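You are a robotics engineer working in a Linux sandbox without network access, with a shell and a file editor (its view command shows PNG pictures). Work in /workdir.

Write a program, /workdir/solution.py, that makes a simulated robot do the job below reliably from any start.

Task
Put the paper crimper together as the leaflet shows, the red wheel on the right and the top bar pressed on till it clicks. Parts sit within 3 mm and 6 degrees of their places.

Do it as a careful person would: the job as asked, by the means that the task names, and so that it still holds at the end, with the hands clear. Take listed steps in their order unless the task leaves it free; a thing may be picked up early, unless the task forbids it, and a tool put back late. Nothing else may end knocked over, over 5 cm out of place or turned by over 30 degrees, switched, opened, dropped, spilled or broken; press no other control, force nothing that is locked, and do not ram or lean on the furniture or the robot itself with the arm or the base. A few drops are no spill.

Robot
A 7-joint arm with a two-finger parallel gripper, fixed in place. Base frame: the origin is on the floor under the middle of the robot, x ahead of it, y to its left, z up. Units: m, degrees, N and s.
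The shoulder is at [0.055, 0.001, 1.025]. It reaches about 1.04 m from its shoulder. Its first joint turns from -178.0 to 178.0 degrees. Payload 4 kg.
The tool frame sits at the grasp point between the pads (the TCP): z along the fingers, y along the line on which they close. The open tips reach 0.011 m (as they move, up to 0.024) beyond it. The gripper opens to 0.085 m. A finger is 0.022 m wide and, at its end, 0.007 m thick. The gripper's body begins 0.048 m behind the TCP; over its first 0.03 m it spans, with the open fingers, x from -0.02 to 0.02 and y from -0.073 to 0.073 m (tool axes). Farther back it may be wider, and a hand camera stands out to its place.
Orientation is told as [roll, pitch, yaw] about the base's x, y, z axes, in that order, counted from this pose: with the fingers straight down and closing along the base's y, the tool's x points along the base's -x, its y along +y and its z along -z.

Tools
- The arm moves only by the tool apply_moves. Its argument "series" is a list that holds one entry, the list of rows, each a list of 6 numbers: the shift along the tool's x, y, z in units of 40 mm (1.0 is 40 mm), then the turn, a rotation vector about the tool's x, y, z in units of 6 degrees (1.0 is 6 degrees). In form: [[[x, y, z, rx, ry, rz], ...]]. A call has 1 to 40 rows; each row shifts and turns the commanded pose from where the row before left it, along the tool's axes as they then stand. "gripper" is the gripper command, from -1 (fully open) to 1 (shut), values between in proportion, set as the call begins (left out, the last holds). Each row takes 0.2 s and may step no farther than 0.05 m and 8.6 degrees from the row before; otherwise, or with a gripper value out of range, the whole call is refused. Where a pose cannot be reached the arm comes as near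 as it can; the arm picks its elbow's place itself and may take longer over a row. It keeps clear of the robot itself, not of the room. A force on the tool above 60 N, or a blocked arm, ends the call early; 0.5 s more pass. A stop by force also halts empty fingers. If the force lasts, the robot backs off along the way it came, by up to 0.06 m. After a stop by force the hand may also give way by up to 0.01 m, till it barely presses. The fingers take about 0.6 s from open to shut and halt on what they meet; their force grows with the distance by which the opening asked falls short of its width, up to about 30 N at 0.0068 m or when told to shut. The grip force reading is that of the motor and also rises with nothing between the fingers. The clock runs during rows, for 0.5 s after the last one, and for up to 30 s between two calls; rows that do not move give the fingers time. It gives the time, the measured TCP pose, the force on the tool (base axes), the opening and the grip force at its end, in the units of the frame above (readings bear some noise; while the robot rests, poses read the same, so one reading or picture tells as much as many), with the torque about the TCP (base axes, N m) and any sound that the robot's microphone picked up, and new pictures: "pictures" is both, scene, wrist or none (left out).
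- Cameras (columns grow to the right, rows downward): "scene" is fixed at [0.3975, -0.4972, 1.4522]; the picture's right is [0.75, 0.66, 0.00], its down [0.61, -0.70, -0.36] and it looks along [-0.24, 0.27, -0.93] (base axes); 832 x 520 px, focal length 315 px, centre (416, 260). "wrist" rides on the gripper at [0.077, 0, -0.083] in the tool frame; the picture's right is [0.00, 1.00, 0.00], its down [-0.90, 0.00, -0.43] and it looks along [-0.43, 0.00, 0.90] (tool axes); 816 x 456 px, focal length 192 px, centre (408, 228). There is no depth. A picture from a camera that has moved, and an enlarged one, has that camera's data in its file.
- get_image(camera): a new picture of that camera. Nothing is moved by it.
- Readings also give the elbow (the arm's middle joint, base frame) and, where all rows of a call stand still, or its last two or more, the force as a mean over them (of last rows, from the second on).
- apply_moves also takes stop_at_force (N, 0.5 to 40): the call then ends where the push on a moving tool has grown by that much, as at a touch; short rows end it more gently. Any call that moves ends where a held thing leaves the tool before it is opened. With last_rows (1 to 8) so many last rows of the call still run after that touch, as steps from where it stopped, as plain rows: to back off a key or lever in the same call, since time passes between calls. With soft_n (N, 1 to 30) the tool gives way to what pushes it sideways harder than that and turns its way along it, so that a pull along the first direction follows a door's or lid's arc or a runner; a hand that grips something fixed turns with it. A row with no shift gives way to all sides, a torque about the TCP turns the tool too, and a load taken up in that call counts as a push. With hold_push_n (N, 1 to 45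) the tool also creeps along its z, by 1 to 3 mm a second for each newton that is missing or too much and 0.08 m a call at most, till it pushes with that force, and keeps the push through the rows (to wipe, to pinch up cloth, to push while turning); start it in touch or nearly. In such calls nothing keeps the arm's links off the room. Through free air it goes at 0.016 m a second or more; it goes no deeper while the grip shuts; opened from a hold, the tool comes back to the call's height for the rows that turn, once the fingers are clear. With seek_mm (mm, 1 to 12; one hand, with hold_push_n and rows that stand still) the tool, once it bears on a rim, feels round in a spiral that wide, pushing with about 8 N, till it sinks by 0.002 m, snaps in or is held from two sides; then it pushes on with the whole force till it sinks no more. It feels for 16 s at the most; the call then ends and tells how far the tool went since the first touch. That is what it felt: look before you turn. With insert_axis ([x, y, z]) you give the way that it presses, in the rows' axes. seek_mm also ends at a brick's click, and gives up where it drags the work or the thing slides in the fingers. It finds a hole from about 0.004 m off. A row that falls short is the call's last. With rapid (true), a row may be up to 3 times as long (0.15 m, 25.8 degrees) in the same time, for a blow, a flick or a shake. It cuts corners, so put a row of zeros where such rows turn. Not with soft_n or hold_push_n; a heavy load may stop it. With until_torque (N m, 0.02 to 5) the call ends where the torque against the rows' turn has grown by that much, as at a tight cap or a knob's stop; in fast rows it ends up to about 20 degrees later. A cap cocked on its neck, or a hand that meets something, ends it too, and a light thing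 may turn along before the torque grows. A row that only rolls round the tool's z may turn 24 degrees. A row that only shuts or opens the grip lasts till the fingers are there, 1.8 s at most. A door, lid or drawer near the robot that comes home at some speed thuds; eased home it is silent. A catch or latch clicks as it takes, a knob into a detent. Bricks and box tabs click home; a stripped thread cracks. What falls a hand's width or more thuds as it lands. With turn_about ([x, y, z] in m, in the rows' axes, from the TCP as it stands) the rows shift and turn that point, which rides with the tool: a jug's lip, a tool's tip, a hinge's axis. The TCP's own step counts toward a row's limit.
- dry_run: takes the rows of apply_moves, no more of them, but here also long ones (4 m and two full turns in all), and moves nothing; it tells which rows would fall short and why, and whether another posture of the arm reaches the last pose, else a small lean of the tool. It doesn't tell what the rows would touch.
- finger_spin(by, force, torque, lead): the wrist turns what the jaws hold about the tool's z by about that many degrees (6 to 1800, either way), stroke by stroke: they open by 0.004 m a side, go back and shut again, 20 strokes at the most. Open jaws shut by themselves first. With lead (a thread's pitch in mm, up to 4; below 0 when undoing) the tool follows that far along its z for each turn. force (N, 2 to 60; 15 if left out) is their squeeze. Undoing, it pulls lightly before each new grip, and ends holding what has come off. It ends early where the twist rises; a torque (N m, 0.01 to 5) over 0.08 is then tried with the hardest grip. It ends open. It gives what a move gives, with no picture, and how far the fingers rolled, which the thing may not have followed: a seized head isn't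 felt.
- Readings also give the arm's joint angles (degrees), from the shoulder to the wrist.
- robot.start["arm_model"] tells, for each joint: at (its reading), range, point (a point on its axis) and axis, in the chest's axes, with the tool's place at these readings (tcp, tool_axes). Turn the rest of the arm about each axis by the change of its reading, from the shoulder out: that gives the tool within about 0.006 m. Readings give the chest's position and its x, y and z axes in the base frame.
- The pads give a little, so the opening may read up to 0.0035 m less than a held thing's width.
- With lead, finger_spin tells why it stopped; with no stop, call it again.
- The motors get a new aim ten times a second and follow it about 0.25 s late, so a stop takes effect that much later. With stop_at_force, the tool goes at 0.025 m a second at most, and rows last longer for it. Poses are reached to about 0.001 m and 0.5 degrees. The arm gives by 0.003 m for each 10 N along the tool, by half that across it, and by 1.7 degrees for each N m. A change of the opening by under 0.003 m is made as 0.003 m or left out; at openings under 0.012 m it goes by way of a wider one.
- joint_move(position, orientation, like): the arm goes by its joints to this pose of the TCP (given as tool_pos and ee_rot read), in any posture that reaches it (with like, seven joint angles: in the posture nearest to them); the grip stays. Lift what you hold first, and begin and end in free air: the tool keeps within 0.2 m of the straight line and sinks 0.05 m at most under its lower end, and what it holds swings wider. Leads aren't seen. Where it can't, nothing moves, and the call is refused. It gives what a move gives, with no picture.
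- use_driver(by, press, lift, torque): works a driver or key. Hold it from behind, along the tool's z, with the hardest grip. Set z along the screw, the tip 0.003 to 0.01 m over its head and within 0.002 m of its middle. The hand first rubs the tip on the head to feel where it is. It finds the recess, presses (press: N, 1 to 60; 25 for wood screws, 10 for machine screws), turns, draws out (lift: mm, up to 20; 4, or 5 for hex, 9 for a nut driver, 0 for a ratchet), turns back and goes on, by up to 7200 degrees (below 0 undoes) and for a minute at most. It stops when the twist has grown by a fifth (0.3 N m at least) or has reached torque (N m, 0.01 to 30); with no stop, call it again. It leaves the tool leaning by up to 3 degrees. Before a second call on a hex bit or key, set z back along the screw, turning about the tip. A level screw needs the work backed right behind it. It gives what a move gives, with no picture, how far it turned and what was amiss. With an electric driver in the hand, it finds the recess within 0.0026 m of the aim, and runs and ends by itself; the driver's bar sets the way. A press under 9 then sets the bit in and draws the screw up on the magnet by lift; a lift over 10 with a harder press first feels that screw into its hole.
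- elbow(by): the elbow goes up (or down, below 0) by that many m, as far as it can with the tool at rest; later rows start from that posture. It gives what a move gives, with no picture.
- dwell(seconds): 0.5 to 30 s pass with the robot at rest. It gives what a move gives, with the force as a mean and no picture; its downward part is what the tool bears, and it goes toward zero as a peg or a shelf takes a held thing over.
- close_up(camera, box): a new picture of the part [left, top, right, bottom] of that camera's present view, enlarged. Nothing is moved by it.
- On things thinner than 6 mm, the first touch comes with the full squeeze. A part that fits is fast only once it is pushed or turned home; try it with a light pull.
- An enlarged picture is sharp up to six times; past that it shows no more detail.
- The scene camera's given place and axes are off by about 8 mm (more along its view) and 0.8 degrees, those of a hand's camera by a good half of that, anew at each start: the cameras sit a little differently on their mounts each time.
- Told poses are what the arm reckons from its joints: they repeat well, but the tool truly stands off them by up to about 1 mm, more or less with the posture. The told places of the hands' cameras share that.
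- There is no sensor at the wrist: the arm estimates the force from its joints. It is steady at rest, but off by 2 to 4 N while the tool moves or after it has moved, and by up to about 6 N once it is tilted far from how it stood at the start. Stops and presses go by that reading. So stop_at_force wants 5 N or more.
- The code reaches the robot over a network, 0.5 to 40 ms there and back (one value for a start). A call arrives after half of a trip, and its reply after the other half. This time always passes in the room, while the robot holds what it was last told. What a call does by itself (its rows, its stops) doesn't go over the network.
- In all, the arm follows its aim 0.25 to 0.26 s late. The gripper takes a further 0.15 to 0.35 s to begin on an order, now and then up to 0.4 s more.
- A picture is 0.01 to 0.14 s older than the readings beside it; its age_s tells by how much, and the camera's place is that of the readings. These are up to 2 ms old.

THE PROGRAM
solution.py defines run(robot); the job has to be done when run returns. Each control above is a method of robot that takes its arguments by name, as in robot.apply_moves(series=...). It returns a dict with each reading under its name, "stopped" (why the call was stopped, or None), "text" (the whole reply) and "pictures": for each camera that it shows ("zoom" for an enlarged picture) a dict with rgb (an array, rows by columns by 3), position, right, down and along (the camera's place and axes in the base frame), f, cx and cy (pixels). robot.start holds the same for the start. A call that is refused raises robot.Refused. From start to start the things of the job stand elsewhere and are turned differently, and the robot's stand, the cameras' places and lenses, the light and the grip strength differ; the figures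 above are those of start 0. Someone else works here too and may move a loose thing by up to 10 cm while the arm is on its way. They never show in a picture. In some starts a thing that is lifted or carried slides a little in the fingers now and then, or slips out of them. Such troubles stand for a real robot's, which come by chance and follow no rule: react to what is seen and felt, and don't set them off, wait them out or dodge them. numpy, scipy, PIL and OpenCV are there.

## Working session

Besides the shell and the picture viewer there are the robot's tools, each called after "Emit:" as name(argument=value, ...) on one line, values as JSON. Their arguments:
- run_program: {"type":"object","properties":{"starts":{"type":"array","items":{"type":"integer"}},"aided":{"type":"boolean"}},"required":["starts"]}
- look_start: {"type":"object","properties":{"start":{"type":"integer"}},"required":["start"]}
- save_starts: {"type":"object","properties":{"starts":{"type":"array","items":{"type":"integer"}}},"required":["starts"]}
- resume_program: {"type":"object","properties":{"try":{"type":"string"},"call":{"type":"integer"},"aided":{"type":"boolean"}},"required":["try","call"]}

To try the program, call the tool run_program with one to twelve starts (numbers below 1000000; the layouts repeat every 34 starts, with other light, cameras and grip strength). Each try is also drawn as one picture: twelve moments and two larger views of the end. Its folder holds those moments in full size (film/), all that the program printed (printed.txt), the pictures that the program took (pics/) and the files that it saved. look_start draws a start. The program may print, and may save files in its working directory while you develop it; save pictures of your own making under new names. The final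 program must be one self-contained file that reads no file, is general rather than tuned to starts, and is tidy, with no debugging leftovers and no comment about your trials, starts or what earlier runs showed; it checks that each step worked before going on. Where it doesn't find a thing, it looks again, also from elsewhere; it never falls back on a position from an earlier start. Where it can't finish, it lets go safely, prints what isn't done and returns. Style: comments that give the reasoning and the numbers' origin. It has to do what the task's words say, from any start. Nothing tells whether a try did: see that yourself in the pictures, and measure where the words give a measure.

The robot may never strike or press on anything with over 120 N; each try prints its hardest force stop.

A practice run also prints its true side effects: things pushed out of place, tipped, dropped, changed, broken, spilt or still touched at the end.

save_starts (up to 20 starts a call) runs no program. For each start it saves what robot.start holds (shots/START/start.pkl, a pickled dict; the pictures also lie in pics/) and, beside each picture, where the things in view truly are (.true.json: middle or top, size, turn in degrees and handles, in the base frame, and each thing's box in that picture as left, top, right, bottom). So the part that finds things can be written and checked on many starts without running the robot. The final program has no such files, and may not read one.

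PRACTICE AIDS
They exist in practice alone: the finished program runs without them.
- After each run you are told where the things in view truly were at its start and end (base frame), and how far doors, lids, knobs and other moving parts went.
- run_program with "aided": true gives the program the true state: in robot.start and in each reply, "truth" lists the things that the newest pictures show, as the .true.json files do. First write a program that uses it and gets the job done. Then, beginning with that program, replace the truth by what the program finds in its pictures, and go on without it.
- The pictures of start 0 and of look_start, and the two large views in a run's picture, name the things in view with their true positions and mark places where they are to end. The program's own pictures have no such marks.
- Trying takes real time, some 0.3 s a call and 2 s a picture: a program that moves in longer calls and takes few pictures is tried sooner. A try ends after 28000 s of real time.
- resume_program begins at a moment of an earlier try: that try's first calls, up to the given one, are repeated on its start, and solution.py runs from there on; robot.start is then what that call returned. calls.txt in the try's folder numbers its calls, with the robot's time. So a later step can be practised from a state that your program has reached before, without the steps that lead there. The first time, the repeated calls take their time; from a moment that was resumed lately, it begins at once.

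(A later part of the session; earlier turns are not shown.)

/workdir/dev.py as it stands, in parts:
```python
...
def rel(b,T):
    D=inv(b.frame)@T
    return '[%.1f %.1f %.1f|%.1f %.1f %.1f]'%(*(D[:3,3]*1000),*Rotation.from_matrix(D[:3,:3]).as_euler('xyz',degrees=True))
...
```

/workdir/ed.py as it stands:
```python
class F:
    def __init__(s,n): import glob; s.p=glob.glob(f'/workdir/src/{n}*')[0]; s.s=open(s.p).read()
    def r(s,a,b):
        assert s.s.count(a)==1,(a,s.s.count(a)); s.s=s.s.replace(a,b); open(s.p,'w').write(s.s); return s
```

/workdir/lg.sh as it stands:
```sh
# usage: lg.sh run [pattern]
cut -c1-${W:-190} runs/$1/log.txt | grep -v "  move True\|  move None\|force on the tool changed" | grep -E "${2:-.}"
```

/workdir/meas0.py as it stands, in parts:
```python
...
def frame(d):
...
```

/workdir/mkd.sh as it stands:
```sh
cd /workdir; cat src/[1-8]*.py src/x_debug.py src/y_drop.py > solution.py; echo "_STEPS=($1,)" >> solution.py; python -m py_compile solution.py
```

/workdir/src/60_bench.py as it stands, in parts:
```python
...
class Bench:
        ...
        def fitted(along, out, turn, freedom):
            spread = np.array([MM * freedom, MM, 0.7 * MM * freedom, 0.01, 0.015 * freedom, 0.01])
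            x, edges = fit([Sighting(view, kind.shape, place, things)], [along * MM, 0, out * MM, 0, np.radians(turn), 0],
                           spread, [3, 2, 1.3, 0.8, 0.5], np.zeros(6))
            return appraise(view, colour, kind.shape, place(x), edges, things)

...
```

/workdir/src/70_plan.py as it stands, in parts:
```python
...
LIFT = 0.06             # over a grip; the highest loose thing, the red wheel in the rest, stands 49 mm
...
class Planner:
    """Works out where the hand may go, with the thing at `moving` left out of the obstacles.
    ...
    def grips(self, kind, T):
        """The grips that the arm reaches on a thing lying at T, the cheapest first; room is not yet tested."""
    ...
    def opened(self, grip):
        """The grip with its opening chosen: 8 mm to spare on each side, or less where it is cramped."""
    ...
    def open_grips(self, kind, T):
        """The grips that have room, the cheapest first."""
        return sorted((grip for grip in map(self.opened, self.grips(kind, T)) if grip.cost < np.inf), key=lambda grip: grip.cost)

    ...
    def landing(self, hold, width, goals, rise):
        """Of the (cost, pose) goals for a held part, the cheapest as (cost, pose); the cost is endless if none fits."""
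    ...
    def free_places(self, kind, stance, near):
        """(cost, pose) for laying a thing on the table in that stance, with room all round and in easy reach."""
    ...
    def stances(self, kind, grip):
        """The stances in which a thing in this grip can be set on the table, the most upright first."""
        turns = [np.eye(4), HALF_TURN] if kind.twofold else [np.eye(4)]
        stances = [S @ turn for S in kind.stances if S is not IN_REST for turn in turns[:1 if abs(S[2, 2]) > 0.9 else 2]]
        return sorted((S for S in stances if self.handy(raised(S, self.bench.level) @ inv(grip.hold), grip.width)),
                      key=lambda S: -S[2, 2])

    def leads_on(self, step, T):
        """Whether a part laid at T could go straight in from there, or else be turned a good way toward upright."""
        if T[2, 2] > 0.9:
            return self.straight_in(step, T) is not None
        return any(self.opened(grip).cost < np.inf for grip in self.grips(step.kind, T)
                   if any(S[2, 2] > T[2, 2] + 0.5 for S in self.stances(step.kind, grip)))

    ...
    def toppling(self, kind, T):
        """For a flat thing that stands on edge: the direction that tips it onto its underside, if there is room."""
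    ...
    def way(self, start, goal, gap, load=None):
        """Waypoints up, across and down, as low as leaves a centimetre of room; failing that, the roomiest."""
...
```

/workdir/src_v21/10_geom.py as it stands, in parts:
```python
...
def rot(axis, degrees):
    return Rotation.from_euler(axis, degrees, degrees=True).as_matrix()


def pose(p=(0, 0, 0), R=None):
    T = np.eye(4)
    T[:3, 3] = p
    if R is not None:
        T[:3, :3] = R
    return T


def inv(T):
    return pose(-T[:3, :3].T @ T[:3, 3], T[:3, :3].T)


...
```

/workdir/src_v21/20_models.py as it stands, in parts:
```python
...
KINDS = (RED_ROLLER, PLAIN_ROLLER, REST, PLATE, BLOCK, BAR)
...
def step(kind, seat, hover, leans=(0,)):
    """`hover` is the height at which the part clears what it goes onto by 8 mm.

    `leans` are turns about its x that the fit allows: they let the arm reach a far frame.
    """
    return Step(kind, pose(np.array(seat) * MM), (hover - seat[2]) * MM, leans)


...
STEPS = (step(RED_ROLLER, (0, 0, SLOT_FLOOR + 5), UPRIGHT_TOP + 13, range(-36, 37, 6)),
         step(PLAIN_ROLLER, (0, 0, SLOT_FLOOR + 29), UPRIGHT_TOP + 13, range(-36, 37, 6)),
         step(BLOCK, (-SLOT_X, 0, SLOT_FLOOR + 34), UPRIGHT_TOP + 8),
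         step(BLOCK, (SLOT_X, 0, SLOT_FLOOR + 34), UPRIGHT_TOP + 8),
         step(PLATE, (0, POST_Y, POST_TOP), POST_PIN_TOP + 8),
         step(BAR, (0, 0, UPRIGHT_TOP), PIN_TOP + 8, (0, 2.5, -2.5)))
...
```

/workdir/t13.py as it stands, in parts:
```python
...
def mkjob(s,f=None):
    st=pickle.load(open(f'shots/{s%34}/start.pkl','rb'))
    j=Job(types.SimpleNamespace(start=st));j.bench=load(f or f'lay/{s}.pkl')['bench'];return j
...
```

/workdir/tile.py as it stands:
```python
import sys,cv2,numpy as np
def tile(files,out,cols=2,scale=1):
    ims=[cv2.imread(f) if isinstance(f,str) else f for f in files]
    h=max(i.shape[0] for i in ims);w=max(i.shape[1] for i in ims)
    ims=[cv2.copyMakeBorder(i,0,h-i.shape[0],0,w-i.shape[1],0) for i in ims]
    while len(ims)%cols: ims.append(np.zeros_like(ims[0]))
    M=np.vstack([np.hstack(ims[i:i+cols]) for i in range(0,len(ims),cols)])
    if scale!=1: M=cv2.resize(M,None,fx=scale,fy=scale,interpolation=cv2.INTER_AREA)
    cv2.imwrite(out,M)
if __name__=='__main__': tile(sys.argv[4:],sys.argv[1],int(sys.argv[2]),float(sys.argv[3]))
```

```bash
cd /workdir && cat > t26.py <<'EOF'
exec(open('t13.py').read().split("if __name__")[0])
j=mkjob(9);b=j.bench;ki=4;step=STEPS[ki];kind=step.kind
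for st in STEPS[:ki]:
    b.loose[st.kind]=b.loose[st.kind][1:];b.fitted.append((st.kind,b.frame@st.seat))
T=b.frame@pose((.275,-.1,0.0151),Rotation.from_euler('xyz',[180,9,180],degrees=True).as_matrix())
b.loose[kind]=[T];p=Planner(j.arm,b,T)
print([(k.name,rel(b,U)) for k in KINDS for U in b.loose[k]],rel(b,pose(j.arm.shoulder)))
for g in p.open_grips(kind,T):
    for S in p.stances(kind,g):
        if S[2,2]>-.5:
            pl=p.free_places(kind,S,T[:3,3]);fit_=[U for _,U in pl[:400] if p.landing(g.hold,g.width,[(0,U)],LIFT)[0]<40]
            print(round(g.cost),rel(b,g.tool),round(S[2,2],1),len(pl),len(fit_),sum(p.leads_on(step,U) for U in fit_[:48]))
            for U in fit_[:3]: print('   ',rel(b,U),[(round(h.cost),round(max([S[2,2] for S in p.stances(kind,h)]+[-9]),1),p.opened(h).cost<np.inf) for h in p.grips(kind,U)])
EOF
OMP_NUM_THREADS=1 python t26.py | cut -c1-420
```

```text
[('roller rest', '[-214.9 -76.7 -0.3|0.0 0.0 -152.3]'), ('feed plate', '[275.0 -100.0 15.1|180.0 9.0 180.0]'), ('top bar', '[91.6 -82.3 0.0|-0.0 -0.0 88.2]')] [-93.2 -706.8 285.7|0.0 0.0 45.0]
55 [272.0 -100.0 26.2|180.0 45.0 180.0] 0.0 513 71 0
    [275.0 -100.0 46.0|180.0 -90.0 0.0] [(20, np.float64(0.0), np.True_), (20, np.float64(0.0), np.True_), (21, np.float64(0.0), np.True_), (22, np.float64(0.0), np.True_), (28, np.float64(0.0), np.True_), (29, np.float64(0.0), np.True_), (30, np.float64(0.0), np.True_), (31, np.float64(0.0), np.True_), (35, np.float64(0.0), np.True_), (38, np.float64(0.0), np.True_), (39, np.float64(0.0), np.True_), (41, np.float64(
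    [250.0 -100.0 46.0|180.0 -90.0 0.0] [(10, np.float64(0.0), np.True_), (12, np.float64(0.0), np.True_), (18, np.float64(0.0), np.True_), (20, np.float64(0.0), np.True_), (20, np.float64(0.0), np.True_), (21, np.float64(0.0), np.True_), (25, np.float64(0.0), np.True_), (28, np.float64(0.0), np.True_), (29, np.float64(0.0), np.True_), (30, np.float64(0.0), np.True_), (31, np.float64(0.0), np.True_), (35, np.float64(
    [250.0 -100.0 46.0|-60.0 -90.0 0.0] [(10, np.float64(0.0), np.True_), (12, np.float64(0.0), np.True_), (18, np.float64(0.0), np.True_), (20, np.float64(0.0), np.True_), (20, np.float64(0.0), np.True_), (21, np.float64(0.0), np.True_), (25, np.float64(0.0), np.True_), (28, np.float64(0.0), np.True_), (29, np.float64(0.0), np.True_), (30, np.float64(0.0), np.True_), (31, np.float64(0.0), np.True_), (35, np.float64(
56 [272.0 -100.0 26.2|-180.0 -45.0 -0.0] 0.0 513 63 0
    [275.0 -100.0 46.0|180.0 -90.0 0.0] [(20, np.float64(0.0), np.True_), (20, np.float64(0.0), np.True_), (21, np.float64(0.0), np.True_), (22, np.float64(0.0), np.True_), (28, np.float64(0.0), np.True_), (29, np.float64(0.0), np.True_), (30, np.float64(0.0), np.True_), (31, np.float64(0.0), np.True_), (35, np.float64(0.0), np.True_), (38, np.float64(0.0), np.True_), (39, np.float64(0.0), np.True_), (41, np.float64(
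    [250.0 -100.0 46.0|180.0 -90.0 0.0] [(10, np.float64(0.0), np.True_), (12, np.float64(0.0), np.True_), (18, np.float64(0.0), np.True_), (20, np.float64(0.0), np.True_), (20, np.float64(0.0), np.True_), (21, np.float64(0.0), np.True_), (25, np.float64(0.0), np.True_), (28, np.float64(0.0), np.True_), (29, np.float64(0.0), np.True_), (30, np.float64(0.0), np.True_), (31, np.float64(0.0), np.True_), (35, np.float64(
    [250.0 -100.0 46.0|-60.0 -90.0 0.0] [(10, np.float64(0.0), np.True_), (12, np.float64(0.0), np.True_), (18, np.float64(0.0), np.True_), (20, np.float64(0.0), np.True_), (20, np.float64(0.0), np.True_), (21, np.float64(0.0), np.True_), (25, np.float64(0.0), np.True_), (28, np.float64(0.0), np.True_), (29, np.float64(0.0), np.True_), (30, np.float64(0.0), np.True_), (31, np.float64(0.0), np.True_), (35, np.float64(
67 [269.9 -100.0 23.7|-180.0 -55.0 -0.0] 0.0 513 97 0
    [275.0 -100.0 46.0|180.0 -90.0 0.0] [(20, np.float64(0.0), np.True_), (20, np.float64(0.0), np.True_), (21, np.float64(0.0), np.True_), (22, np.float64(0.0), np.True_), (28, np.float64(0.0), np.True_), (29, np.float64(0.0), np.True_), (30, np.float64(0.0), np.True_), (31, np.float64(0.0), np.True_), (35, np.float64(0.0), np.True_), (38, np.float64(0.0), np.True_), (39, np.float64(0.0), np.True_), (41, np.float64(
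    [275.0 -100.0 46.0|-150.0 -90.0 0.0] [(19, np.float64(0.0), np.True_), (22, np.float64(0.0), np.True_), (27, np.float64(0.0), np.True_), (29, np.float64(0.0), np.True_), (31, np.float64(0.0), np.True_), (36, np.float64(0.0), np.True_), (36, np.float64(0.0), np.True_), (36, np.float64(0.0), np.True_), (37, np.float64(0.0), np.True_), (37, np.float64(0.0), np.True_), (39, np.float64(0.0), np.True_), (40, np.float64
    [275.0 -100.0 46.0|-90.0 -90.0 0.0] [(19, np.float64(0.0), np.True_), (22, np.float64(0.0), np.True_), (27, np.float64(0.0), np.True_), (29, np.float64(0.0), np.True_), (30, np.float64(0.0), np.True_), (35, np.float64(0.0), np.True_), (35, np.float64(0.0), np.True_), (36, np.float64(0.0), np.True_), (37, np.float64(0.0), np.True_), (37, np.float64(0.0), np.True_), (38, np.float64(0.0), np.True_), (40, np.float64(
70 [242.4 -100.0 24.2|-180.0 -45.0 -0.0] 0.0 513 66 0
    [275.0 -100.0 46.0|180.0 -90.0 0.0] [(20, np.float64(0.0), np.True_), (20, np.float64(0.0), np.True_), (21, np.float64(0.0), np.True_), (22, np.float64(0.0), np.True_), (28, np.float64(0.0), np.True_), (29, np.float64(0.0), np.True_), (30, np.float64(0.0), np.True_), (31, np.float64(0.0), np.True_), (35, np.float64(0.0), np.True_), (38, np.float64(0.0), np.True_), (39, np.float64(0.0), np.True_), (41, np.float64(
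    [250.0 -100.0 46.0|180.0 -90.0 0.0] [(10, np.float64(0.0), np.True_), (12, np.float64(0.0), np.True_), (18, np.float64(0.0), np.True_), (20, np.float64(0.0), np.True_), (20, np.float64(0.0), np.True_), (21, np.float64(0.0), np.True_), (25, np.float64(0.0), np.True_), (28, np.float64(0.0), np.True_), (29, np.float64(0.0), np.True_), (30, np.float64(0.0), np.True_), (31, np.float64(0.0), np.True_), (35, np.float64(
    [250.0 -80.0 46.0|180.0 -90.0 0.0] [(20, np.float64(0.0), np.True_), (21, np.float64(0.0), np.True_), (28, np.float64(0.0), np.True_), (29, np.float64(0.0), np.True_), (30, np.float64(0.0), np.True_), (31, np.float64(0.0), np.True_), (35, np.float64(0.0), np.True_), (38, np.float64(0.0), np.True_), (39, np.float64(0.0), np.True_), (41, np.float64(0.0), np.True_), (41, np.float64(0.0), np.True_), (45, np.float64(0
71 [242.4 -100.0 24.2|180.0 45.0 180.0] 0.0 513 70 0
    [275.0 -100.0 46.0|180.0 -90.0 0.0] [(20, np.float64(0.0), np.True_), (20, np.float64(0.0), np.True_), (21, np.float64(0.0), np.True_), (22, np.float64(0.0), np.True_), (28, np.float64(0.0), np.True_), (29, np.float64(0.0), np.True_), (30, np.float64(0.0), np.True_), (31, np.float64(0.0), np.True_), (35, np.float64(0.0), np.True_), (38, np.float64(0.0), np.True_), (39, np.float64(0.0), np.True_), (41, np.float64(
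    [250.0 -100.0 46.0|180.0 -90.0 0.0] [(10, np.float64(0.0), np.True_), (12, np.float64(0.0), np.True_), (18, np.float64(0.0), np.True_), (20, np.float64(0.0), np.True_), (20, np.float64(0.0), np.True_), (21, np.float64(0.0), np.True_), (25, np.float64(0.0), np.True_), (28, np.float64(0.0), np.True_), (29, np.float64(0.0), np.True_), (30, np.float64(0.0), np.True_), (31, np.float64(0.0), np.True_), (35, np.float64(
    [250.0 -80.0 46.0|180.0 -90.0 0.0] [(20, np.float64(0.0), np.True_), (21, np.float64(0.0), np.True_), (28, np.float64(0.0), np.True_), (29, np.float64(0.0), np.True_), (30, np.float64(0.0), np.True_), (31, np.float64(0.0), np.True_), (35, np.float64(0.0), np.True_), (38, np.float64(0.0), np.True_), (39, np.float64(0.0), np.True_), (41, np.float64(0.0), np.True_), (41, np.float64(0.0), np.True_), (45, np.float64(0
82 [240.2 -100.0 22.6|-180.0 -55.0 -0.0] 0.0 513 116 0
    [275.0 -100.0 46.0|180.0 -90.0 0.0] [(20, np.float64(0.0), np.True_), (20, np.float64(0.0), np.True_), (21, np.float64(0.0), np.True_), (22, np.float64(0.0), np.True_), (28, np.float64(0.0), np.True_), (29, np.float64(0.0), np.True_), (30, np.float64(0.0), np.True_), (31, np.float64(0.0), np.True_), (35, np.float64(0.0), np.True_), (38, np.float64(0.0), np.True_), (39, np.float64(0.0), np.True_), (41, np.float64(
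    [275.0 -100.0 46.0|-150.0 -90.0 0.0] [(19, np.float64(0.0), np.True_), (22, np.float64(0.0), np.True_), (27, np.float64(0.0), np.True_), (29, np.float64(0.0), np.True_), (31, np.float64(0.0), np.True_), (36, np.float64(0.0), np.True_), (36, np.float64(0.0), np.True_), (36, np.float64(0.0), np.True_), (37, np.float64(0.0), np.True_), (37, np.float64(0.0), np.True_), (39, np.float64(0.0), np.True_), (40, np.float64
    [275.0 -100.0 46.0|-90.0 -90.0 0.0] [(19, np.float64(0.0), np.True_), (22, np.float64(0.0), np.True_), (27, np.float64(0.0), np.True_), (29, np.float64(0.0), np.True_), (30, np.float64(0.0), np.True_), (35, np.float64(0.0), np.True_), (35, np.float64(0.0), np.True_), (36, np.float64(0.0), np.True_), (37, np.float64(0.0), np.True_), (37, np.float64(0.0), np.True_), (38, np.float64(0.0), np.True_), (40, np.float64(
```

```bash
cd /workdir && cat >> t26.py <<'EOF'
EOF
python - <<'EOF'
s=open('/workdir/t26.py').read()
s=s[:s.index('for g in p.open_grips')]+'''
for yaw in (0,90,180,270):
    U=b.frame@pose((.2,-.1,0),rot('z',yaw))@kind.stances[4]
    print(yaw,[(round(h.cost),round(float((inv(U)@h.tool)[2,2]),2),round(float(max([S[2,2] for S in p.stances(kind,h)]+[-9])),1),bool(p.opened(h).cost<np.inf)) for h in p.grips(kind,U) if (inv(U)@h.tool)[2,2]<-.5])
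'''
open('/workdir/t26.py','w').write(s)
EOF
OMP_NUM_THREADS=1 python t26.py | cut -c1-420
```

```text
[('roller rest', '[-214.9 -76.7 -0.3|0.0 0.0 -152.3]'), ('feed plate', '[275.0 -100.0 15.1|180.0 9.0 180.0]'), ('top bar', '[91.6 -82.3 0.0|-0.0 -0.0 88.2]')] [-93.2 -706.8 285.7|0.0 0.0 45.0]
0 [(41, -0.5, 0.0, True), (41, -0.5, 0.0, True), (49, -0.5, 0.0, True), (49, -0.5, 0.0, True), (68, -0.71, 1.0, True), (70, -0.71, 1.0, True), (76, -0.71, 1.0, True), (78, -0.82, 1.0, True), (78, -0.71, 1.0, True), (86, -0.82, 1.0, True)]
90 [(40, -0.5, 0.0, True), (41, -0.5, 0.0, True), (48, -0.5, 0.0, True), (50, -0.5, 0.0, True)]
180 []
270 []
```

```bash
cd /workdir && python - <<'EOF'
from ed import F
f=F('70')
f.r('''                if self.leads_on(step, place):
''','''                # From upside down, standing on end is half the way.
                if (T[2, 2] < -0.5 and self.toppling(step.kind, place) is not None) or self.leads_on(step, place):
''')
EOF
export OMP_NUM_THREADS=1; (timeout 560 python t14.py 1 5 25 0.5 > mc_a.txt 2>&1 & timeout 560 python t14.py 2 4 25 0.5 > mc_b.txt 2>&1; wait); cut -c1-400 mc_a.txt | tail -30; cut -c1-400 mc_b.txt | tail -30; sh mkd.sh 2,3,4,5
```

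```text
1 2 [-104.5 -5.1 22.0|90.0 0.0 -69.0] ['push', 'rough'] [-114.5 -22.4 22.0|90.0 0.0 -69.0] 17s
top bar [((0, 'in'), 4), ((1, 'aside aside aside in'), 2), ((1, 'aside aside in'), 1), ((1, 'push aside aside in'), 2), ((2, 'push rough'), 1), ((2, 'topple in'), 4), ((3, 'aside in'), 7), ((3, 'in'), 4)]
2 2 [254.5 -14.4 25.0|90.0 0.0 -9.4] ['push', 'rough'] [176.4 -59.3 25.0|90.0 0.0 -9.4] 52s
1 2 [14.1 -105.4 25.0|90.0 0.0 -4.6] ['push', 'rough'] [14.1 -125.4 25.0|90.0 0.0 -4.6] 46s
1 3 [-100.4 -145.4 25.0|-90.0 0.0 80.8] ['push', 'rough'] [-120.4 -110.8 25.0|-90.0 0.0 80.8] 18s
4 3 [227.0 -124.6 25.0|-90.0 0.0 12.5] ['rough'] [227.0 -124.6 25.0|-90.0 0.0 12.5] 15s
feed plate [((0, 'aside in'), 1), ((0, 'in'), 1), ((1, 'aside aside aside aside in'), 3), ((1, 'aside aside aside in'), 2), ((2, 'push rough'), 2), ((2, 'topple in'), 3), ((3, 'push aside aside in'), 1), ((3, 'push rough'), 1), ((3, 'push topple in'), 1), ((3, 'rough'), 1), ((3, 'topple in'), 2), ((4, 'aside aside in'), 4), ((4, 'aside in'), 3)]
```

Emit:
run_program(starts=[2,5,9], aided=true)

```text
start 2: the program ran to its end; ended at 3560 s after 1075 calls; force stops 0; side effects: none; picture: runs/024_start2/film.png
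truly, at the start (base frame, m): red-wheeled roller middle [0.333, 0.468, 0.767], turned 98.0 degrees; plain fluted roller middle [0.377, 0.516, 0.767], turned 80.0 degrees; bearing block middle [0.464, 0.187, 0.752], turned -25.0 degrees; bearing block middle [0.402, 0.226, 0.752], turned 1.0 degrees; feed plate middle [0.575, 0.132, 0.75], turned 12.0 degrees; top bar middle [0.649, 0.226, 0.746], turned -39.0 degrees; spindle middle [0.107, 0.568, 0.764], turned -45.0 degrees; roller rest middle [0.352, 0.496, 0.754], turned -52.0 degrees; spindle rest middle [0.111, 0.564, 0.752], turned -45.0 degrees; crimper leaflet middle [0.596, 0.468, 0.88], turned -45.0 degrees; dispenser stand middle [0.108, 0.716, 0.772], turned -45.0 degrees; red end knob middle [-0.006, 0.673, 0.749], turned 45.0 degrees
truly, at the end (base frame, m): red-wheeled roller middle [0.496, 0.354, 0.774], turned 45.0 degrees; plain fluted roller middle [0.489, 0.362, 0.798], turned -135.0 degrees; bearing block middle [0.45, 0.402, 0.815], turned -45.0 degrees; bearing block middle [0.529, 0.322, 0.815], turned 135.0 degrees; feed plate middle [0.455, 0.328, 0.788], turned -45.0 degrees; top bar middle [0.521, 0.418, 0.75], turned -45.0 degrees; crimper leaflet middle [0.604, 0.482, 0.88], turned -45.0 degrees; roller rest middle [0.351, 0.495, 0.754], turned -52.0 degrees
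Not finished: the part was not lifted. Not fitted: top bar.
DROPbea x2; forced x4; id(beari 1.0) x3; aside(beari) x3; rough x30; id(beari None) x2; id(beari -0.0); DROPfee; id(feed  1.0); DROPtop; id(top b -1.0) x18; aside(top b) x29; he part was not lifted x29; stopped on the way x4; id(top b 1.0) x11; drag x6 ['thud']

start 5: the program ran to its end; ended at 1523 s after 549 calls; force stops 0; side effects: none; picture: runs/024_start5/film.png
truly, at the start (base frame, m): red-wheeled roller middle [0.44, 0.463, 0.767], turned 97.0 degrees; plain fluted roller middle [0.484, 0.51, 0.767], turned 79.0 degrees; bearing block middle [0.581, 0.458, 0.752], turned -10.0 degrees; bearing block middle [0.706, 0.231, 0.752], turned -78.0 degrees; feed plate middle [0.629, 0.262, 0.75], turned -43.0 degrees; top bar middle [0.769, 0.154, 0.746], turned -55.0 degrees; door middle [0.475, -0.475, 0.999], turned to 0.0 degrees (shut 0.0, open 100.0)
truly, at the end (base frame, m): red-wheeled roller middle [0.674, 0.39, 0.774], turned 45.0 degrees; plain fluted roller middle [0.667, 0.397, 0.798], turned 45.0 degrees; bearing block middle [0.626, 0.437, 0.815], turned 135.0 degrees; bearing block middle [0.706, 0.358, 0.815], turned 135.0 degrees; feed plate middle [0.632, 0.364, 0.788], turned -45.0 degrees; top bar middle [0.666, 0.397, 0.834], turned -45.0 degrees; crimper leaflet middle [0.765, 0.493, 0.88], turned -47.0 degrees; roller rest middle [0.459, 0.491, 0.754], turned -52.0 degrees; spindle middle [0.284, 0.603, 0.764], turned -45.0 degrees; spindle rest middle [0.288, 0.599, 0.752], turned -45.0 degrees
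truly, parts that move: door turns from 0 (shut) to 100 (open) degrees: 0 at the start, 0 to 0 on the way, 0 at the end
The crimper is put together, and the top bar has clicked.
DROPbea x2; forced x4; id(beari 1.0) x2; id(beari -0.0) x6; aside(beari) x11; drag; take the bearing block; rough x2; slid(beari) x3; the part slipped out; id(beari 0.0) x2; stopped on the way x2; he part was not lifted x2; DROPfee; id(feed  1.0); DROPtop; id(top b -1.0) x2; aside(top b) x4; slid(top b) ['snap']

start 9: the program ran to its end; ended at 1175 s after 441 calls; force stops 0; side effects: none; picture: runs/024_start9/film.png
truly, at the start (base frame, m): red-wheeled roller middle [0.425, 0.497, 0.767], turned 132.0 degrees; plain fluted roller middle [0.434, 0.561, 0.767], turned 114.0 degrees; bearing block middle [0.519, 0.378, 0.752], turned -69.0 degrees; bearing block middle [0.519, 0.448, 0.752], turned 131.0 degrees; feed plate middle [0.731, 0.198, 0.75], turned -6.0 degrees; top bar middle [0.637, 0.309, 0.746], turned 43.0 degrees; spindle middle [0.248, 0.639, 0.764], turned -45.0 degrees
truly, at the end (base frame, m): red-wheeled roller middle [0.638, 0.426, 0.774], turned -135.0 degrees; plain fluted roller middle [0.631, 0.432, 0.798], turned 45.0 degrees; bearing block middle [0.591, 0.472, 0.815], turned -45.0 degrees; bearing block middle [0.671, 0.393, 0.815], turned 135.0 degrees; feed plate middle [0.597, 0.399, 0.788], turned -45.0 degrees; top bar middle [0.631, 0.433, 0.834], turned 135.0 degrees; crimper leaflet middle [0.738, 0.523, 0.88], turned -48.0 degrees; roller rest middle [0.425, 0.531, 0.754], turned -17.0 degrees; spindle middle [0.248, 0.639, 0.764], turned -45.0 degrees
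The crimper is put together, and the top bar has clicked.
aside(top b) x5; DROPbea x2; forced x4; id(beari 1.0) x6; aside(beari) x3; rough x3; he part was not lifted x3; id(beari 0.8) x2; draw; the part is gone; stopped on the way x2; DROPfee; id(feed  1.0); feel; DROPtop; id(top b -1.0) x2; id(top b 1.0); slid(top b) ['thud', 'snap']
```

```bash
cd /workdir && W=170 sh lg.sh 024_start2 "IDENT|ASIDE|ROUGH|PUSH|DRAG|TAKE|SETBACK|DROP|move False" | sed -n 1,75p
```

```text
[31s c16] TAKE red-wheeled roller [-195.5 -34.9 27.2|0.0 0.0 -6.6] cost 5 pitch 0 w 0.024 gap 0.04
[76s c25] TAKE plain roller [-187.8 29.5 26.8|-0.0 -0.0 172.9] cost 12 pitch 0 w 0.024 gap 0.04
[109s c35] TAKE bearing block [34.5 -158.4 -0.0|0.0 -0.0 45.8] cost 16 pitch 0 w 0.0187 gap 0.035
[124s c35] DROP bearing block [-36.5 -25.0 108.1|0.2 0.2 8.0]
[126s c35] SETBACK forced
[153s c49] IDENT bearing block [106.0 -142.1 30.0|0.0 -0.0 45.1] e0.93 c0.73 s1.00 [105.6 -141.7 0.2|-0.0 0.0 -160.4] ['d17', 'd18', 'd19']
[174s c87] IDENT bearing block [-40.6 -30.3 30.0|0.0 -0.0 45.1] e0.84 c0.86 s0.97 [-37.4 -25.2 8.0|-0.2 -0.7 -178.4] ['d20', 'd21', 'd22']
[174s c88] TAKE bearing block [105.6 -141.7 0.2|-0.0 0.0 -160.4] cost 15 pitch 0 w 0.0187 gap 0.035
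[227s c90] ASIDE bearing block [-37.4 -25.2 8.0|-0.2 -0.7 -178.4]
[227s c124] ROUGH (95, '[-28.4 -45.5 43.5|0.0 30.0 -59.9]', np.float64(0.021), '[-142.3 -134.0 35.6|180.0 -30.0 45.0]')
[227s c125] PUSH None
[227s c125] TAKE bearing block [-37.4 -25.2 8.0|-0.2 -0.7 -178.4] cost 95 pitch 30 w 0.020974800862868456 gap 0.037
[280s c125]   move False [-141.7 -134.3 36.6|0.1 30.1 -134.5] gap 19.2 F [0.0, -0.5, 0.2] j [  98   44   29  121   39   15 -115] stopped in row 18: the force on the tool 
[312s c167] IDENT bearing block [-122.3 -117.0 30.0|0.0 -0.0 45.1] e0.83 c0.51 s1.00 [-122.6 -117.2 0.3|-0.0 0.0 128.8] ['d32', 'd33', 'd34']
[312s c167] TAKE bearing block [-122.6 -117.2 0.3|-0.0 0.0 128.8] cost 16 pitch 0 w 0.0187 gap 0.035
[359s c168] DROP bearing block [56.6 -0.3 108.9|-0.2 0.1 179.8]
[361s c168] SETBACK forced
[390s c216] IDENT bearing block [107.8 16.8 30.0|0.0 -0.0 45.1] None ['d39', 'd40', 'd41']
[439s c250] IDENT bearing block [56.2 -0.4 30.0|0.0 -0.0 45.1] None ['d42', 'd43', 'd44']
[484s c285] IDENT bearing block [44.3 27.8 30.0|0.0 -0.0 45.1] e0.85 c0.81 s0.99 [54.8 -10.5 93.5|-90.6 -0.1 -2.7] ['d45', 'd46', 'd47']
[484s c286] ASIDE bearing block [54.8 -10.5 93.5|-90.6 -0.1 -2.7]
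[484s c286] TAKE bearing block [54.8 -10.5 93.5|-90.6 -0.1 -2.7] cost 0 pitch 0 w 0.0187 gap 0.035
[535s c287] ASIDE bearing block [100.0 -120.0 10.0|-90.0 0.0 -90.0]
[535s c288] TAKE bearing block [100.0 -120.0 10.0|-90.0 0.0 -90.0] cost 48 pitch -45 w 0.0187 gap 0.035
[558s c289] TAKE bearing block [125.0 -80.0 0.0|0.0 0.0 90.0] cost 16 pitch 0 w 0.0187 gap 0.035
[585s c291] TAKE feed plate [222.6 -101.9 -0.1|0.0 -0.0 57.2] cost 28 pitch 0 w 0.0085 gap 0.025
[598s c291] DROP feed plate [76.1 -48.7 125.4|0.0 0.1 16.8]
[601s c291] SETBACK forced
[628s c352] IDENT feed plate [78.8 -69.2 30.0|0.0 -0.0 45.1] e0.85 c0.97 s1.00 [79.1 -68.2 7.0|9.2 4.4 25.1] ['d65', 'd66', 'd67']
[628s c353] TAKE feed plate [79.1 -68.2 7.0|9.2 4.4 25.1] cost 42 pitch 10 w 0.0085 gap 0.025
[679s c354] TAKE top bar [208.8 16.8 -0.1|-0.0 -0.0 -173.7] cost 14 pitch 0 w 0.044 gap 0.054
[694s c355] DROP top bar [23.7 6.6 121.0|0.1 -0.0 -179.0]
[697s c355] SETBACK forced
[722s c396] IDENT top bar [23.7 6.6 30.0|0.0 -0.0 45.1] e0.85 c0.98 s0.98 [21.6 50.3 17.7|-163.1 0.4 -179.8] ['d77', 'd78', 'd79']
[722s c396] ASIDE top bar [21.6 50.3 17.7|-163.1 0.4 -179.8]
[722s c412] ROUGH (85, '[81.7 38.2 33.2|-18.0 0.0 -134.9]', np.float64(0.0396), '[177.3 -5.1 33.9|-162.0 0.0 120.0]')
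[722s c412] PUSH None
[722s c412] TAKE top bar [21.6 50.3 17.7|-163.1 0.4 -179.8] cost 85 pitch 0 w 0.03961131243191615 gap 0.056
[765s c413] SETBACK the part was not lifted
[798s c451] IDENT top bar [88.1 39.7 30.0|0.0 -0.0 45.1] e0.77 c0.96 s0.95 [18.9 51.1 18.2|165.0 0.7 3.7] ['d84', 'd85', 'd86']
[798s c451] ASIDE top bar [18.9 51.1 18.2|165.0 0.7 3.7]
[798s c466] ROUGH (75, '[76.5 42.2 33.3|-18.0 0.0 -119.9]', np.float64(0.0432), '[253.3 -63.6 33.2|-162.0 0.0 45.0]')
[798s c466] PUSH None
[798s c466] TAKE top bar [18.9 51.1 18.2|165.0 0.7 3.7] cost 75 pitch 0 w 0.0432433384804169 gap 0.059
[840s c467] SETBACK the part was not lifted
[842s c467]   move False [76.4 41.6 92.8|-18.0 0.0 -119.7] gap 0.0 F [1.3, 0.1, -1.1] j [ 18  51 -12  71 -10  55  -5] stopped in row 6: the held thing left the tool; the 
[842s c467] SETBACK stopped on the way
[876s c504] IDENT top bar [76.4 41.6 30.0|0.0 -0.0 45.1] e0.77 c0.98 s1.00 [24.4 54.7 17.5|165.9 -0.2 1.4] ['d91', 'd92', 'd93']
[876s c504] ASIDE top bar [24.4 54.7 17.5|165.9 -0.2 1.4]
[876s c515] ROUGH (67, '[81.8 44.3 33.2|-18.0 0.0 -119.9]', np.float64(0.0434), '[233.2 -88.0 32.9|-162.0 0.0 15.0]')
[876s c515] PUSH None
[876s c515] TAKE top bar [24.4 54.7 17.5|165.9 -0.2 1.4] cost 67 pitch 0 w 0.04342581827960176 gap 0.059
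[918s c516] SETBACK the part was not lifted
[954s c559] IDENT top bar [-4.4 62.5 30.0|0.0 -0.0 45.1] e0.90 c0.99 s1.00 [2.7 62.6 15.6|-169.1 0.1 -180.0] ['d98', 'd99', 'd100']
[954s c560] ASIDE top bar [2.7 62.6 15.6|-169.1 0.1 -180.0]
[954s c571] ROUGH (90, '[-52.2 55.9 32.7|-18.0 -0.0 90.1]', np.float64(0.042), '[195.7 -111.3 33.2|-162.0 0.0 15.0]')
[954s c571] PUSH None
[954s c571] TAKE top bar [2.7 62.6 15.6|-169.1 0.1 -180.0] cost 90 pitch 0 w 0.04200633924774205 gap 0.058
[999s c572] SETBACK the part was not lifted
[1062s c621] IDENT top bar [25.4 61.5 30.0|0.0 -0.0 45.1] e0.84 c0.97 s1.00 [25.0 62.8 15.4|-168.8 -0.0 -180.0] ['d105', 'd106', 'd107']
[1062s c622] ASIDE top bar [25.0 62.8 15.4|-168.8 -0.0 -180.0]
[1062s c635] ROUGH (98, '[79.0 56.1 32.6|18.0 -0.0 90.1]', np.float64(0.0439), '[146.2 -67.5 33.2|162.0 0.0 105.0]')
[1062s c635] PUSH None
[1062s c635] TAKE top bar [25.0 62.8 15.4|-168.8 -0.0 -180.0] cost 98 pitch 0 w 0.043850210219425666 gap 0.06
[1112s c635] SETBACK the part was not lifted
[1168s c680] IDENT top bar [3.5 61.8 30.0|0.0 -0.0 45.1] e0.92 c0.99 s1.00 [3.2 62.7 15.3|-167.3 -0.2 180.0] ['d112', 'd113', 'd114']
[1168s c681] ASIDE top bar [3.2 62.7 15.3|-167.3 -0.2 180.0]
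[1168s c693] ROUGH (100, '[57.1 55.9 32.4|18.0 -0.0 90.1]', np.float64(0.044), '[146.2 -67.2 33.8|162.0 0.0 105.0]')
[1168s c693] PUSH None
[1168s c693] TAKE top bar [3.2 62.7 15.3|-167.3 -0.2 180.0] cost 100 pitch 0 w 0.04397589435131462 gap 0.06
[1217s c693] SETBACK the part was not lifted
[1268s c734] IDENT top bar [-21.1 61.2 30.0|0.0 -0.0 45.1] e0.91 c1.00 s1.00 [-21.6 62.5 15.9|-169.6 0.3 -180.0] ['d119', 'd120', 'd121']
[1268s c735] ASIDE top bar [-21.6 62.5 15.9|-169.6 0.3 -180.0]
[1268s c746] ROUGH (73, '[-72.7 44.2 31.3|18.0 0.0 -29.9]', np.float64(0.0377), '[145.5 -5.9 31.8|162.0 0.0 45.0]')
[1268s c746] PUSH None
```

```bash
cd /workdir && grep -n "" runs/024_start2/log.txt | awk -F'[][s]' '{t=$2+0; if (t>=722 && t<=770) print}' | cut -c1-200 | tail -12; python tile.py v/a.jpg 3 0.6 runs/024_start2/d77_ident.jpg runs/024_start2/d78_ident.jpg runs/024_start2/d79_ident.jpg runs/024_start2/d80_refind.jpg runs/024_start2/d81_refind.jpg runs/024_start2/d84_ident.jpg;  W=200 sh lg.sh 024_start5 "IDENT|ASIDE|ROUGH|PUSH|DRAG|SETBACK|DROP|move False" | sed -n 1,60p
```

```text
269:[757s c412]   move True [81.5 38.4 93.1|-17.9 0.0 -134.8] gap 56.0 F [0.7, -1.1, -0.1] j [ 22  48  -5  78 -17  48 -14]   
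270:[757s c413] refind top bar e0.95 c0.94 s0.80 [21.1 50.0 17.8|-163.1 0.4 -179.8] d80
271:[759s c413]   move True [81.5 38.2 62.6|-17.9 0.0 -134.8] gap 56.0 F [0.3, -2.3, -1.8] j [ 22  50  -5  79 -17  44 -13]   
272:[761s c413]   move True [81.3 38.5 32.9|-17.9 0.0 -134.8] gap 56.0 F [0.3, -0.6, -1.9] j [ 21  53  -6  80 -18  41 -12]   
273:[761s c413] refind top bar e0.91 c0.83 s0.69 [21.2 50.2 17.9|-163.1 0.4 -179.8] d81
274:[763s c413]   move None [83.8 43.2 44.8|-19.6 0.5 -135.7] gap 26.2 F [4.9, -2.7, 10.2] j [ 20  52  -7  80 -19  41 -11]   
275:[765s c413]   move True [82.1 39.9 95.0|-18.4 0.3 -135.3] gap 17.9 F [3.8, -1.3, 0.1] j [ 22  47  -5  78 -17  47 -14]   
276:[765s c413] SETBACK the part was not lifted
277:[765s c413]   move None [82.1 39.9 95.0|-18.4 0.3 -135.3] gap 17.9 F [3.9, -1.2, 0.1] j [ 22  47  -5  78 -17  47 -14]   
278:[767s c413]   move True [83.5 39.5 97.1|-18.9 0.2 -135.5] gap 16.0 F [5.7, 0.3, 1.8] j [ 21  47  -6  78 -18  48 -14]   
279:[769s c413]   move False [89.2 40.5 80.6|-19.1 0.5 -136.3] gap 16.0 F [3.8, 0.3, 0.2] j [ 20  49  -6  79 -18  45 -13] stopped in row 7: the force on the tool changed by as much a  
280:[770s c413]   move None [87.9 39.3 79.5|-18.4 0.4 -135.8] gap 25.6 F [1.6, -3.4, -1.3] j [ 21  49  -6  79 -17  45 -14]   
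[129s c37] DROP bearing block [6.5 -20.1 108.7|0.2 -0.0 170.6]
[131s c37] SETBACK forced
[158s c51] IDENT bearing block [-102.9 -16.9 30.0|0.0 0.0 44.7] e0.86 c0.73 s1.00 [-102.7 -16.9 1.5|-0.0 -0.0 -145.4] ['d17', 'd18', 'd19']
[180s c89] IDENT bearing block [1.4 -23.7 30.0|0.0 0.0 44.7] e0.72 c0.83 s0.99 [-10.1 -27.0 19.3|97.4 -89.2 96.5] ['d20', 'd21', 'd22']
[180s c90] ASIDE bearing block [-102.7 -16.9 1.5|-0.0 -0.0 -145.4]
[255s c93] ASIDE bearing block [-10.1 -27.0 19.3|97.4 -89.2 96.5]
[255s c115] ROUGH None
[255s c123] PUSH None
[255s c128] DRAG None
[255s c128] SETBACK there is no way to take the bearing block
[316s c171] IDENT bearing block [2.9 -23.0 30.0|0.0 0.0 44.7] e0.68 c0.80 s0.97 [-10.1 -26.9 20.4|129.3 -89.3 64.8] ['d34', 'd35', 'd36']
[316s c171] ASIDE bearing block [-10.1 -26.9 20.4|129.3 -89.3 64.8]
[316s c186] ROUGH (63, '[2.8 -30.0 44.4|-0.0 20.0 -90.3]', np.float64(0.0276), '[-106.3 -131.6 33.6|180.0 -20.0 -15.0]')
[316s c194] PUSH None
[401s c238] IDENT bearing block [-101.7 -133.6 30.0|0.0 0.0 44.7] e0.70 c0.85 s1.00 [-97.9 -120.3 10.9|104.9 90.0 0.0] ['d41', 'd42', 'd43']
[401s c238] ASIDE bearing block [-97.9 -120.3 10.9|104.9 90.0 0.0]
[461s c247] ASIDE bearing block [-75.0 -140.0 9.4|-150.0 90.0 0.0]
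[482s c249]   move False [-58.5 -140.0 52.9|0.2 41.6 -0.1] gap 0.0 F [-1.4, 2.4, 0.6] j [  3  71 -37  58  -3  73 114] stopped in row 3: the held thing left the tool; the commande  
[482s c249] SETBACK the part slipped out
[520s c292] IDENT bearing block [-71.9 -140.2 30.0|0.0 0.0 44.7] e0.67 c0.54 s1.00 [-72.3 -139.6 1.4|1.5 0.2 179.7] ['d53', 'd54', 'd55']
[566s c293] DROP bearing block [19.4 -34.6 108.4|0.5 -0.1 -179.9]
[568s c293] SETBACK forced
[621s c354] IDENT bearing block [-18.3 -25.2 30.0|0.0 0.0 44.7] e0.71 c0.82 s0.98 [-30.6 -20.1 18.7|-3.7 -87.3 155.3] ['d60', 'd61', 'd62']
[621s c355] ASIDE bearing block [-30.6 -20.1 18.7|-3.7 -87.3 155.3]
[621s c376] ROUGH (71, '[-15.5 -37.0 45.4|-0.0 10.0 -75.3]', np.float64(0.0289), '[-101.2 -142.6 35.9|-180.0 -10.0 60.0]')
[621s c376] PUSH None
[724s c438] IDENT bearing block [-91.9 -133.7 30.0|0.0 0.0 44.7] e0.65 c0.70 s1.00 [-99.9 -119.9 10.0|74.2 90.0 0.0] ['d67', 'd68', 'd69']
[724s c439] ASIDE bearing block [-99.9 -119.9 10.0|74.2 90.0 0.0]
[768s c440]   move False [-88.9 -133.2 92.1|-0.2 -0.1 176.6] gap 0.0 F [0.5, -0.2, -1.2] j [ 60  53  44  75 -37  66 -62] stopped in row 16: the held thing left the tool; the command  
[768s c440] SETBACK stopped on the way
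[814s c495] IDENT bearing block [-89.2 -130.3 30.0|0.0 0.0 44.7] e0.69 c0.85 s1.00 [-74.6 -127.8 11.0|166.7 90.0 0.0] ['d74', 'd75', 'd76']
[814s c496] ASIDE bearing block [-74.6 -127.8 11.0|166.7 90.0 0.0]
[881s c498]   move False [-72.8 -144.1 97.7|0.2 9.8 -89.9] gap 0.0 F [-0.6, 0.7, -0.5] j [ 30  42 -11  88   9  41   1] stopped in row 6: the held thing left the tool; the commande  
[881s c498] SETBACK the part was not lifted
[946s c560] IDENT bearing block [-93.6 -140.9 30.0|0.0 0.0 44.7] e0.65 c0.71 s1.00 [-78.7 -143.8 10.8|-176.7 90.0 0.0] ['d87', 'd88', 'd89']
[946s c561] ASIDE bearing block [-78.7 -143.8 10.8|-176.7 90.0 0.0]
[1011s c563]   move False [-74.0 -142.9 96.8|-0.0 10.0 -89.7] gap 0.0 F [0.8, 2.4, -0.1] j [ 51  42  24  89 -26  44  30] stopped in row 6: the held thing left the tool; the commande  
[1011s c563] SETBACK the part was not lifted
[1079s c633] IDENT bearing block [-86.1 -171.6 30.0|0.0 0.0 44.7] e0.70 c0.69 s1.00 [-74.3 -163.2 10.6|90.0 0.0 -39.3] ['d99', 'd100', 'd101']
[1079s c634] ASIDE bearing block [-74.3 -163.2 10.6|90.0 0.0 -39.3]
[1143s c646] ASIDE bearing block [-75.0 -140.0 10.0|90.0 0.0 -120.0]
[1212s c649] DROP feed plate [0.7 -47.3 92.5|0.0 -0.1 0.1]
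[1214s c649] SETBACK forced
[1244s c704] IDENT feed plate [-41.2 -47.4 30.0|0.0 0.0 44.7] e0.76 c0.95 s1.00 [-17.9 -98.3 5.4|13.9 1.2 -12.9] ['d119', 'd120', 'd121']
[1314s c706] DROP top bar [94.5 -27.1 121.5|-1.7 0.2 176.4]
[1316s c706] SETBACK forced
[1340s c714] IDENT top bar [110.9 -111.7 30.0|0.0 0.0 44.7] e0.84 c0.99 s1.00 [111.0 -113.2 12.6|-180.0 -0.0 55.4] ['d131', 'd132', 'd133']
[1340s c715] ASIDE top bar [111.0 -113.2 12.6|-180.0 -0.0 55.4]
[1367s c716] ASIDE top bar [200.0 -100.0 12.0|180.0 0.0 0.0]
[1384s c718]   move False [193.0 -98.6 133.9|26.0 -38.0 -38.5] gap 10.0 F [1.8, 1.1, -1.8] j [35 57  2 63 50 60 46] stopped in row 6: the held thing left the tool; the commande  
[1384s c718] SETBACK stopped on the way
[1415s c728] IDENT top bar [201.4 -91.8 30.0|0.0 0.0 44.7] e0.83 c0.99 s1.00 [201.5 -92.5 12.8|180.0 -0.0 168.5] ['d142', 'd143', 'd144']
[1415s c729] ASIDE top bar [201.5 -92.5 12.8|180.0 -0.0 168.5]
[1454s c731] ASIDE top bar [225.0 -100.0 68.0|180.0 -90.0 0.0]
```

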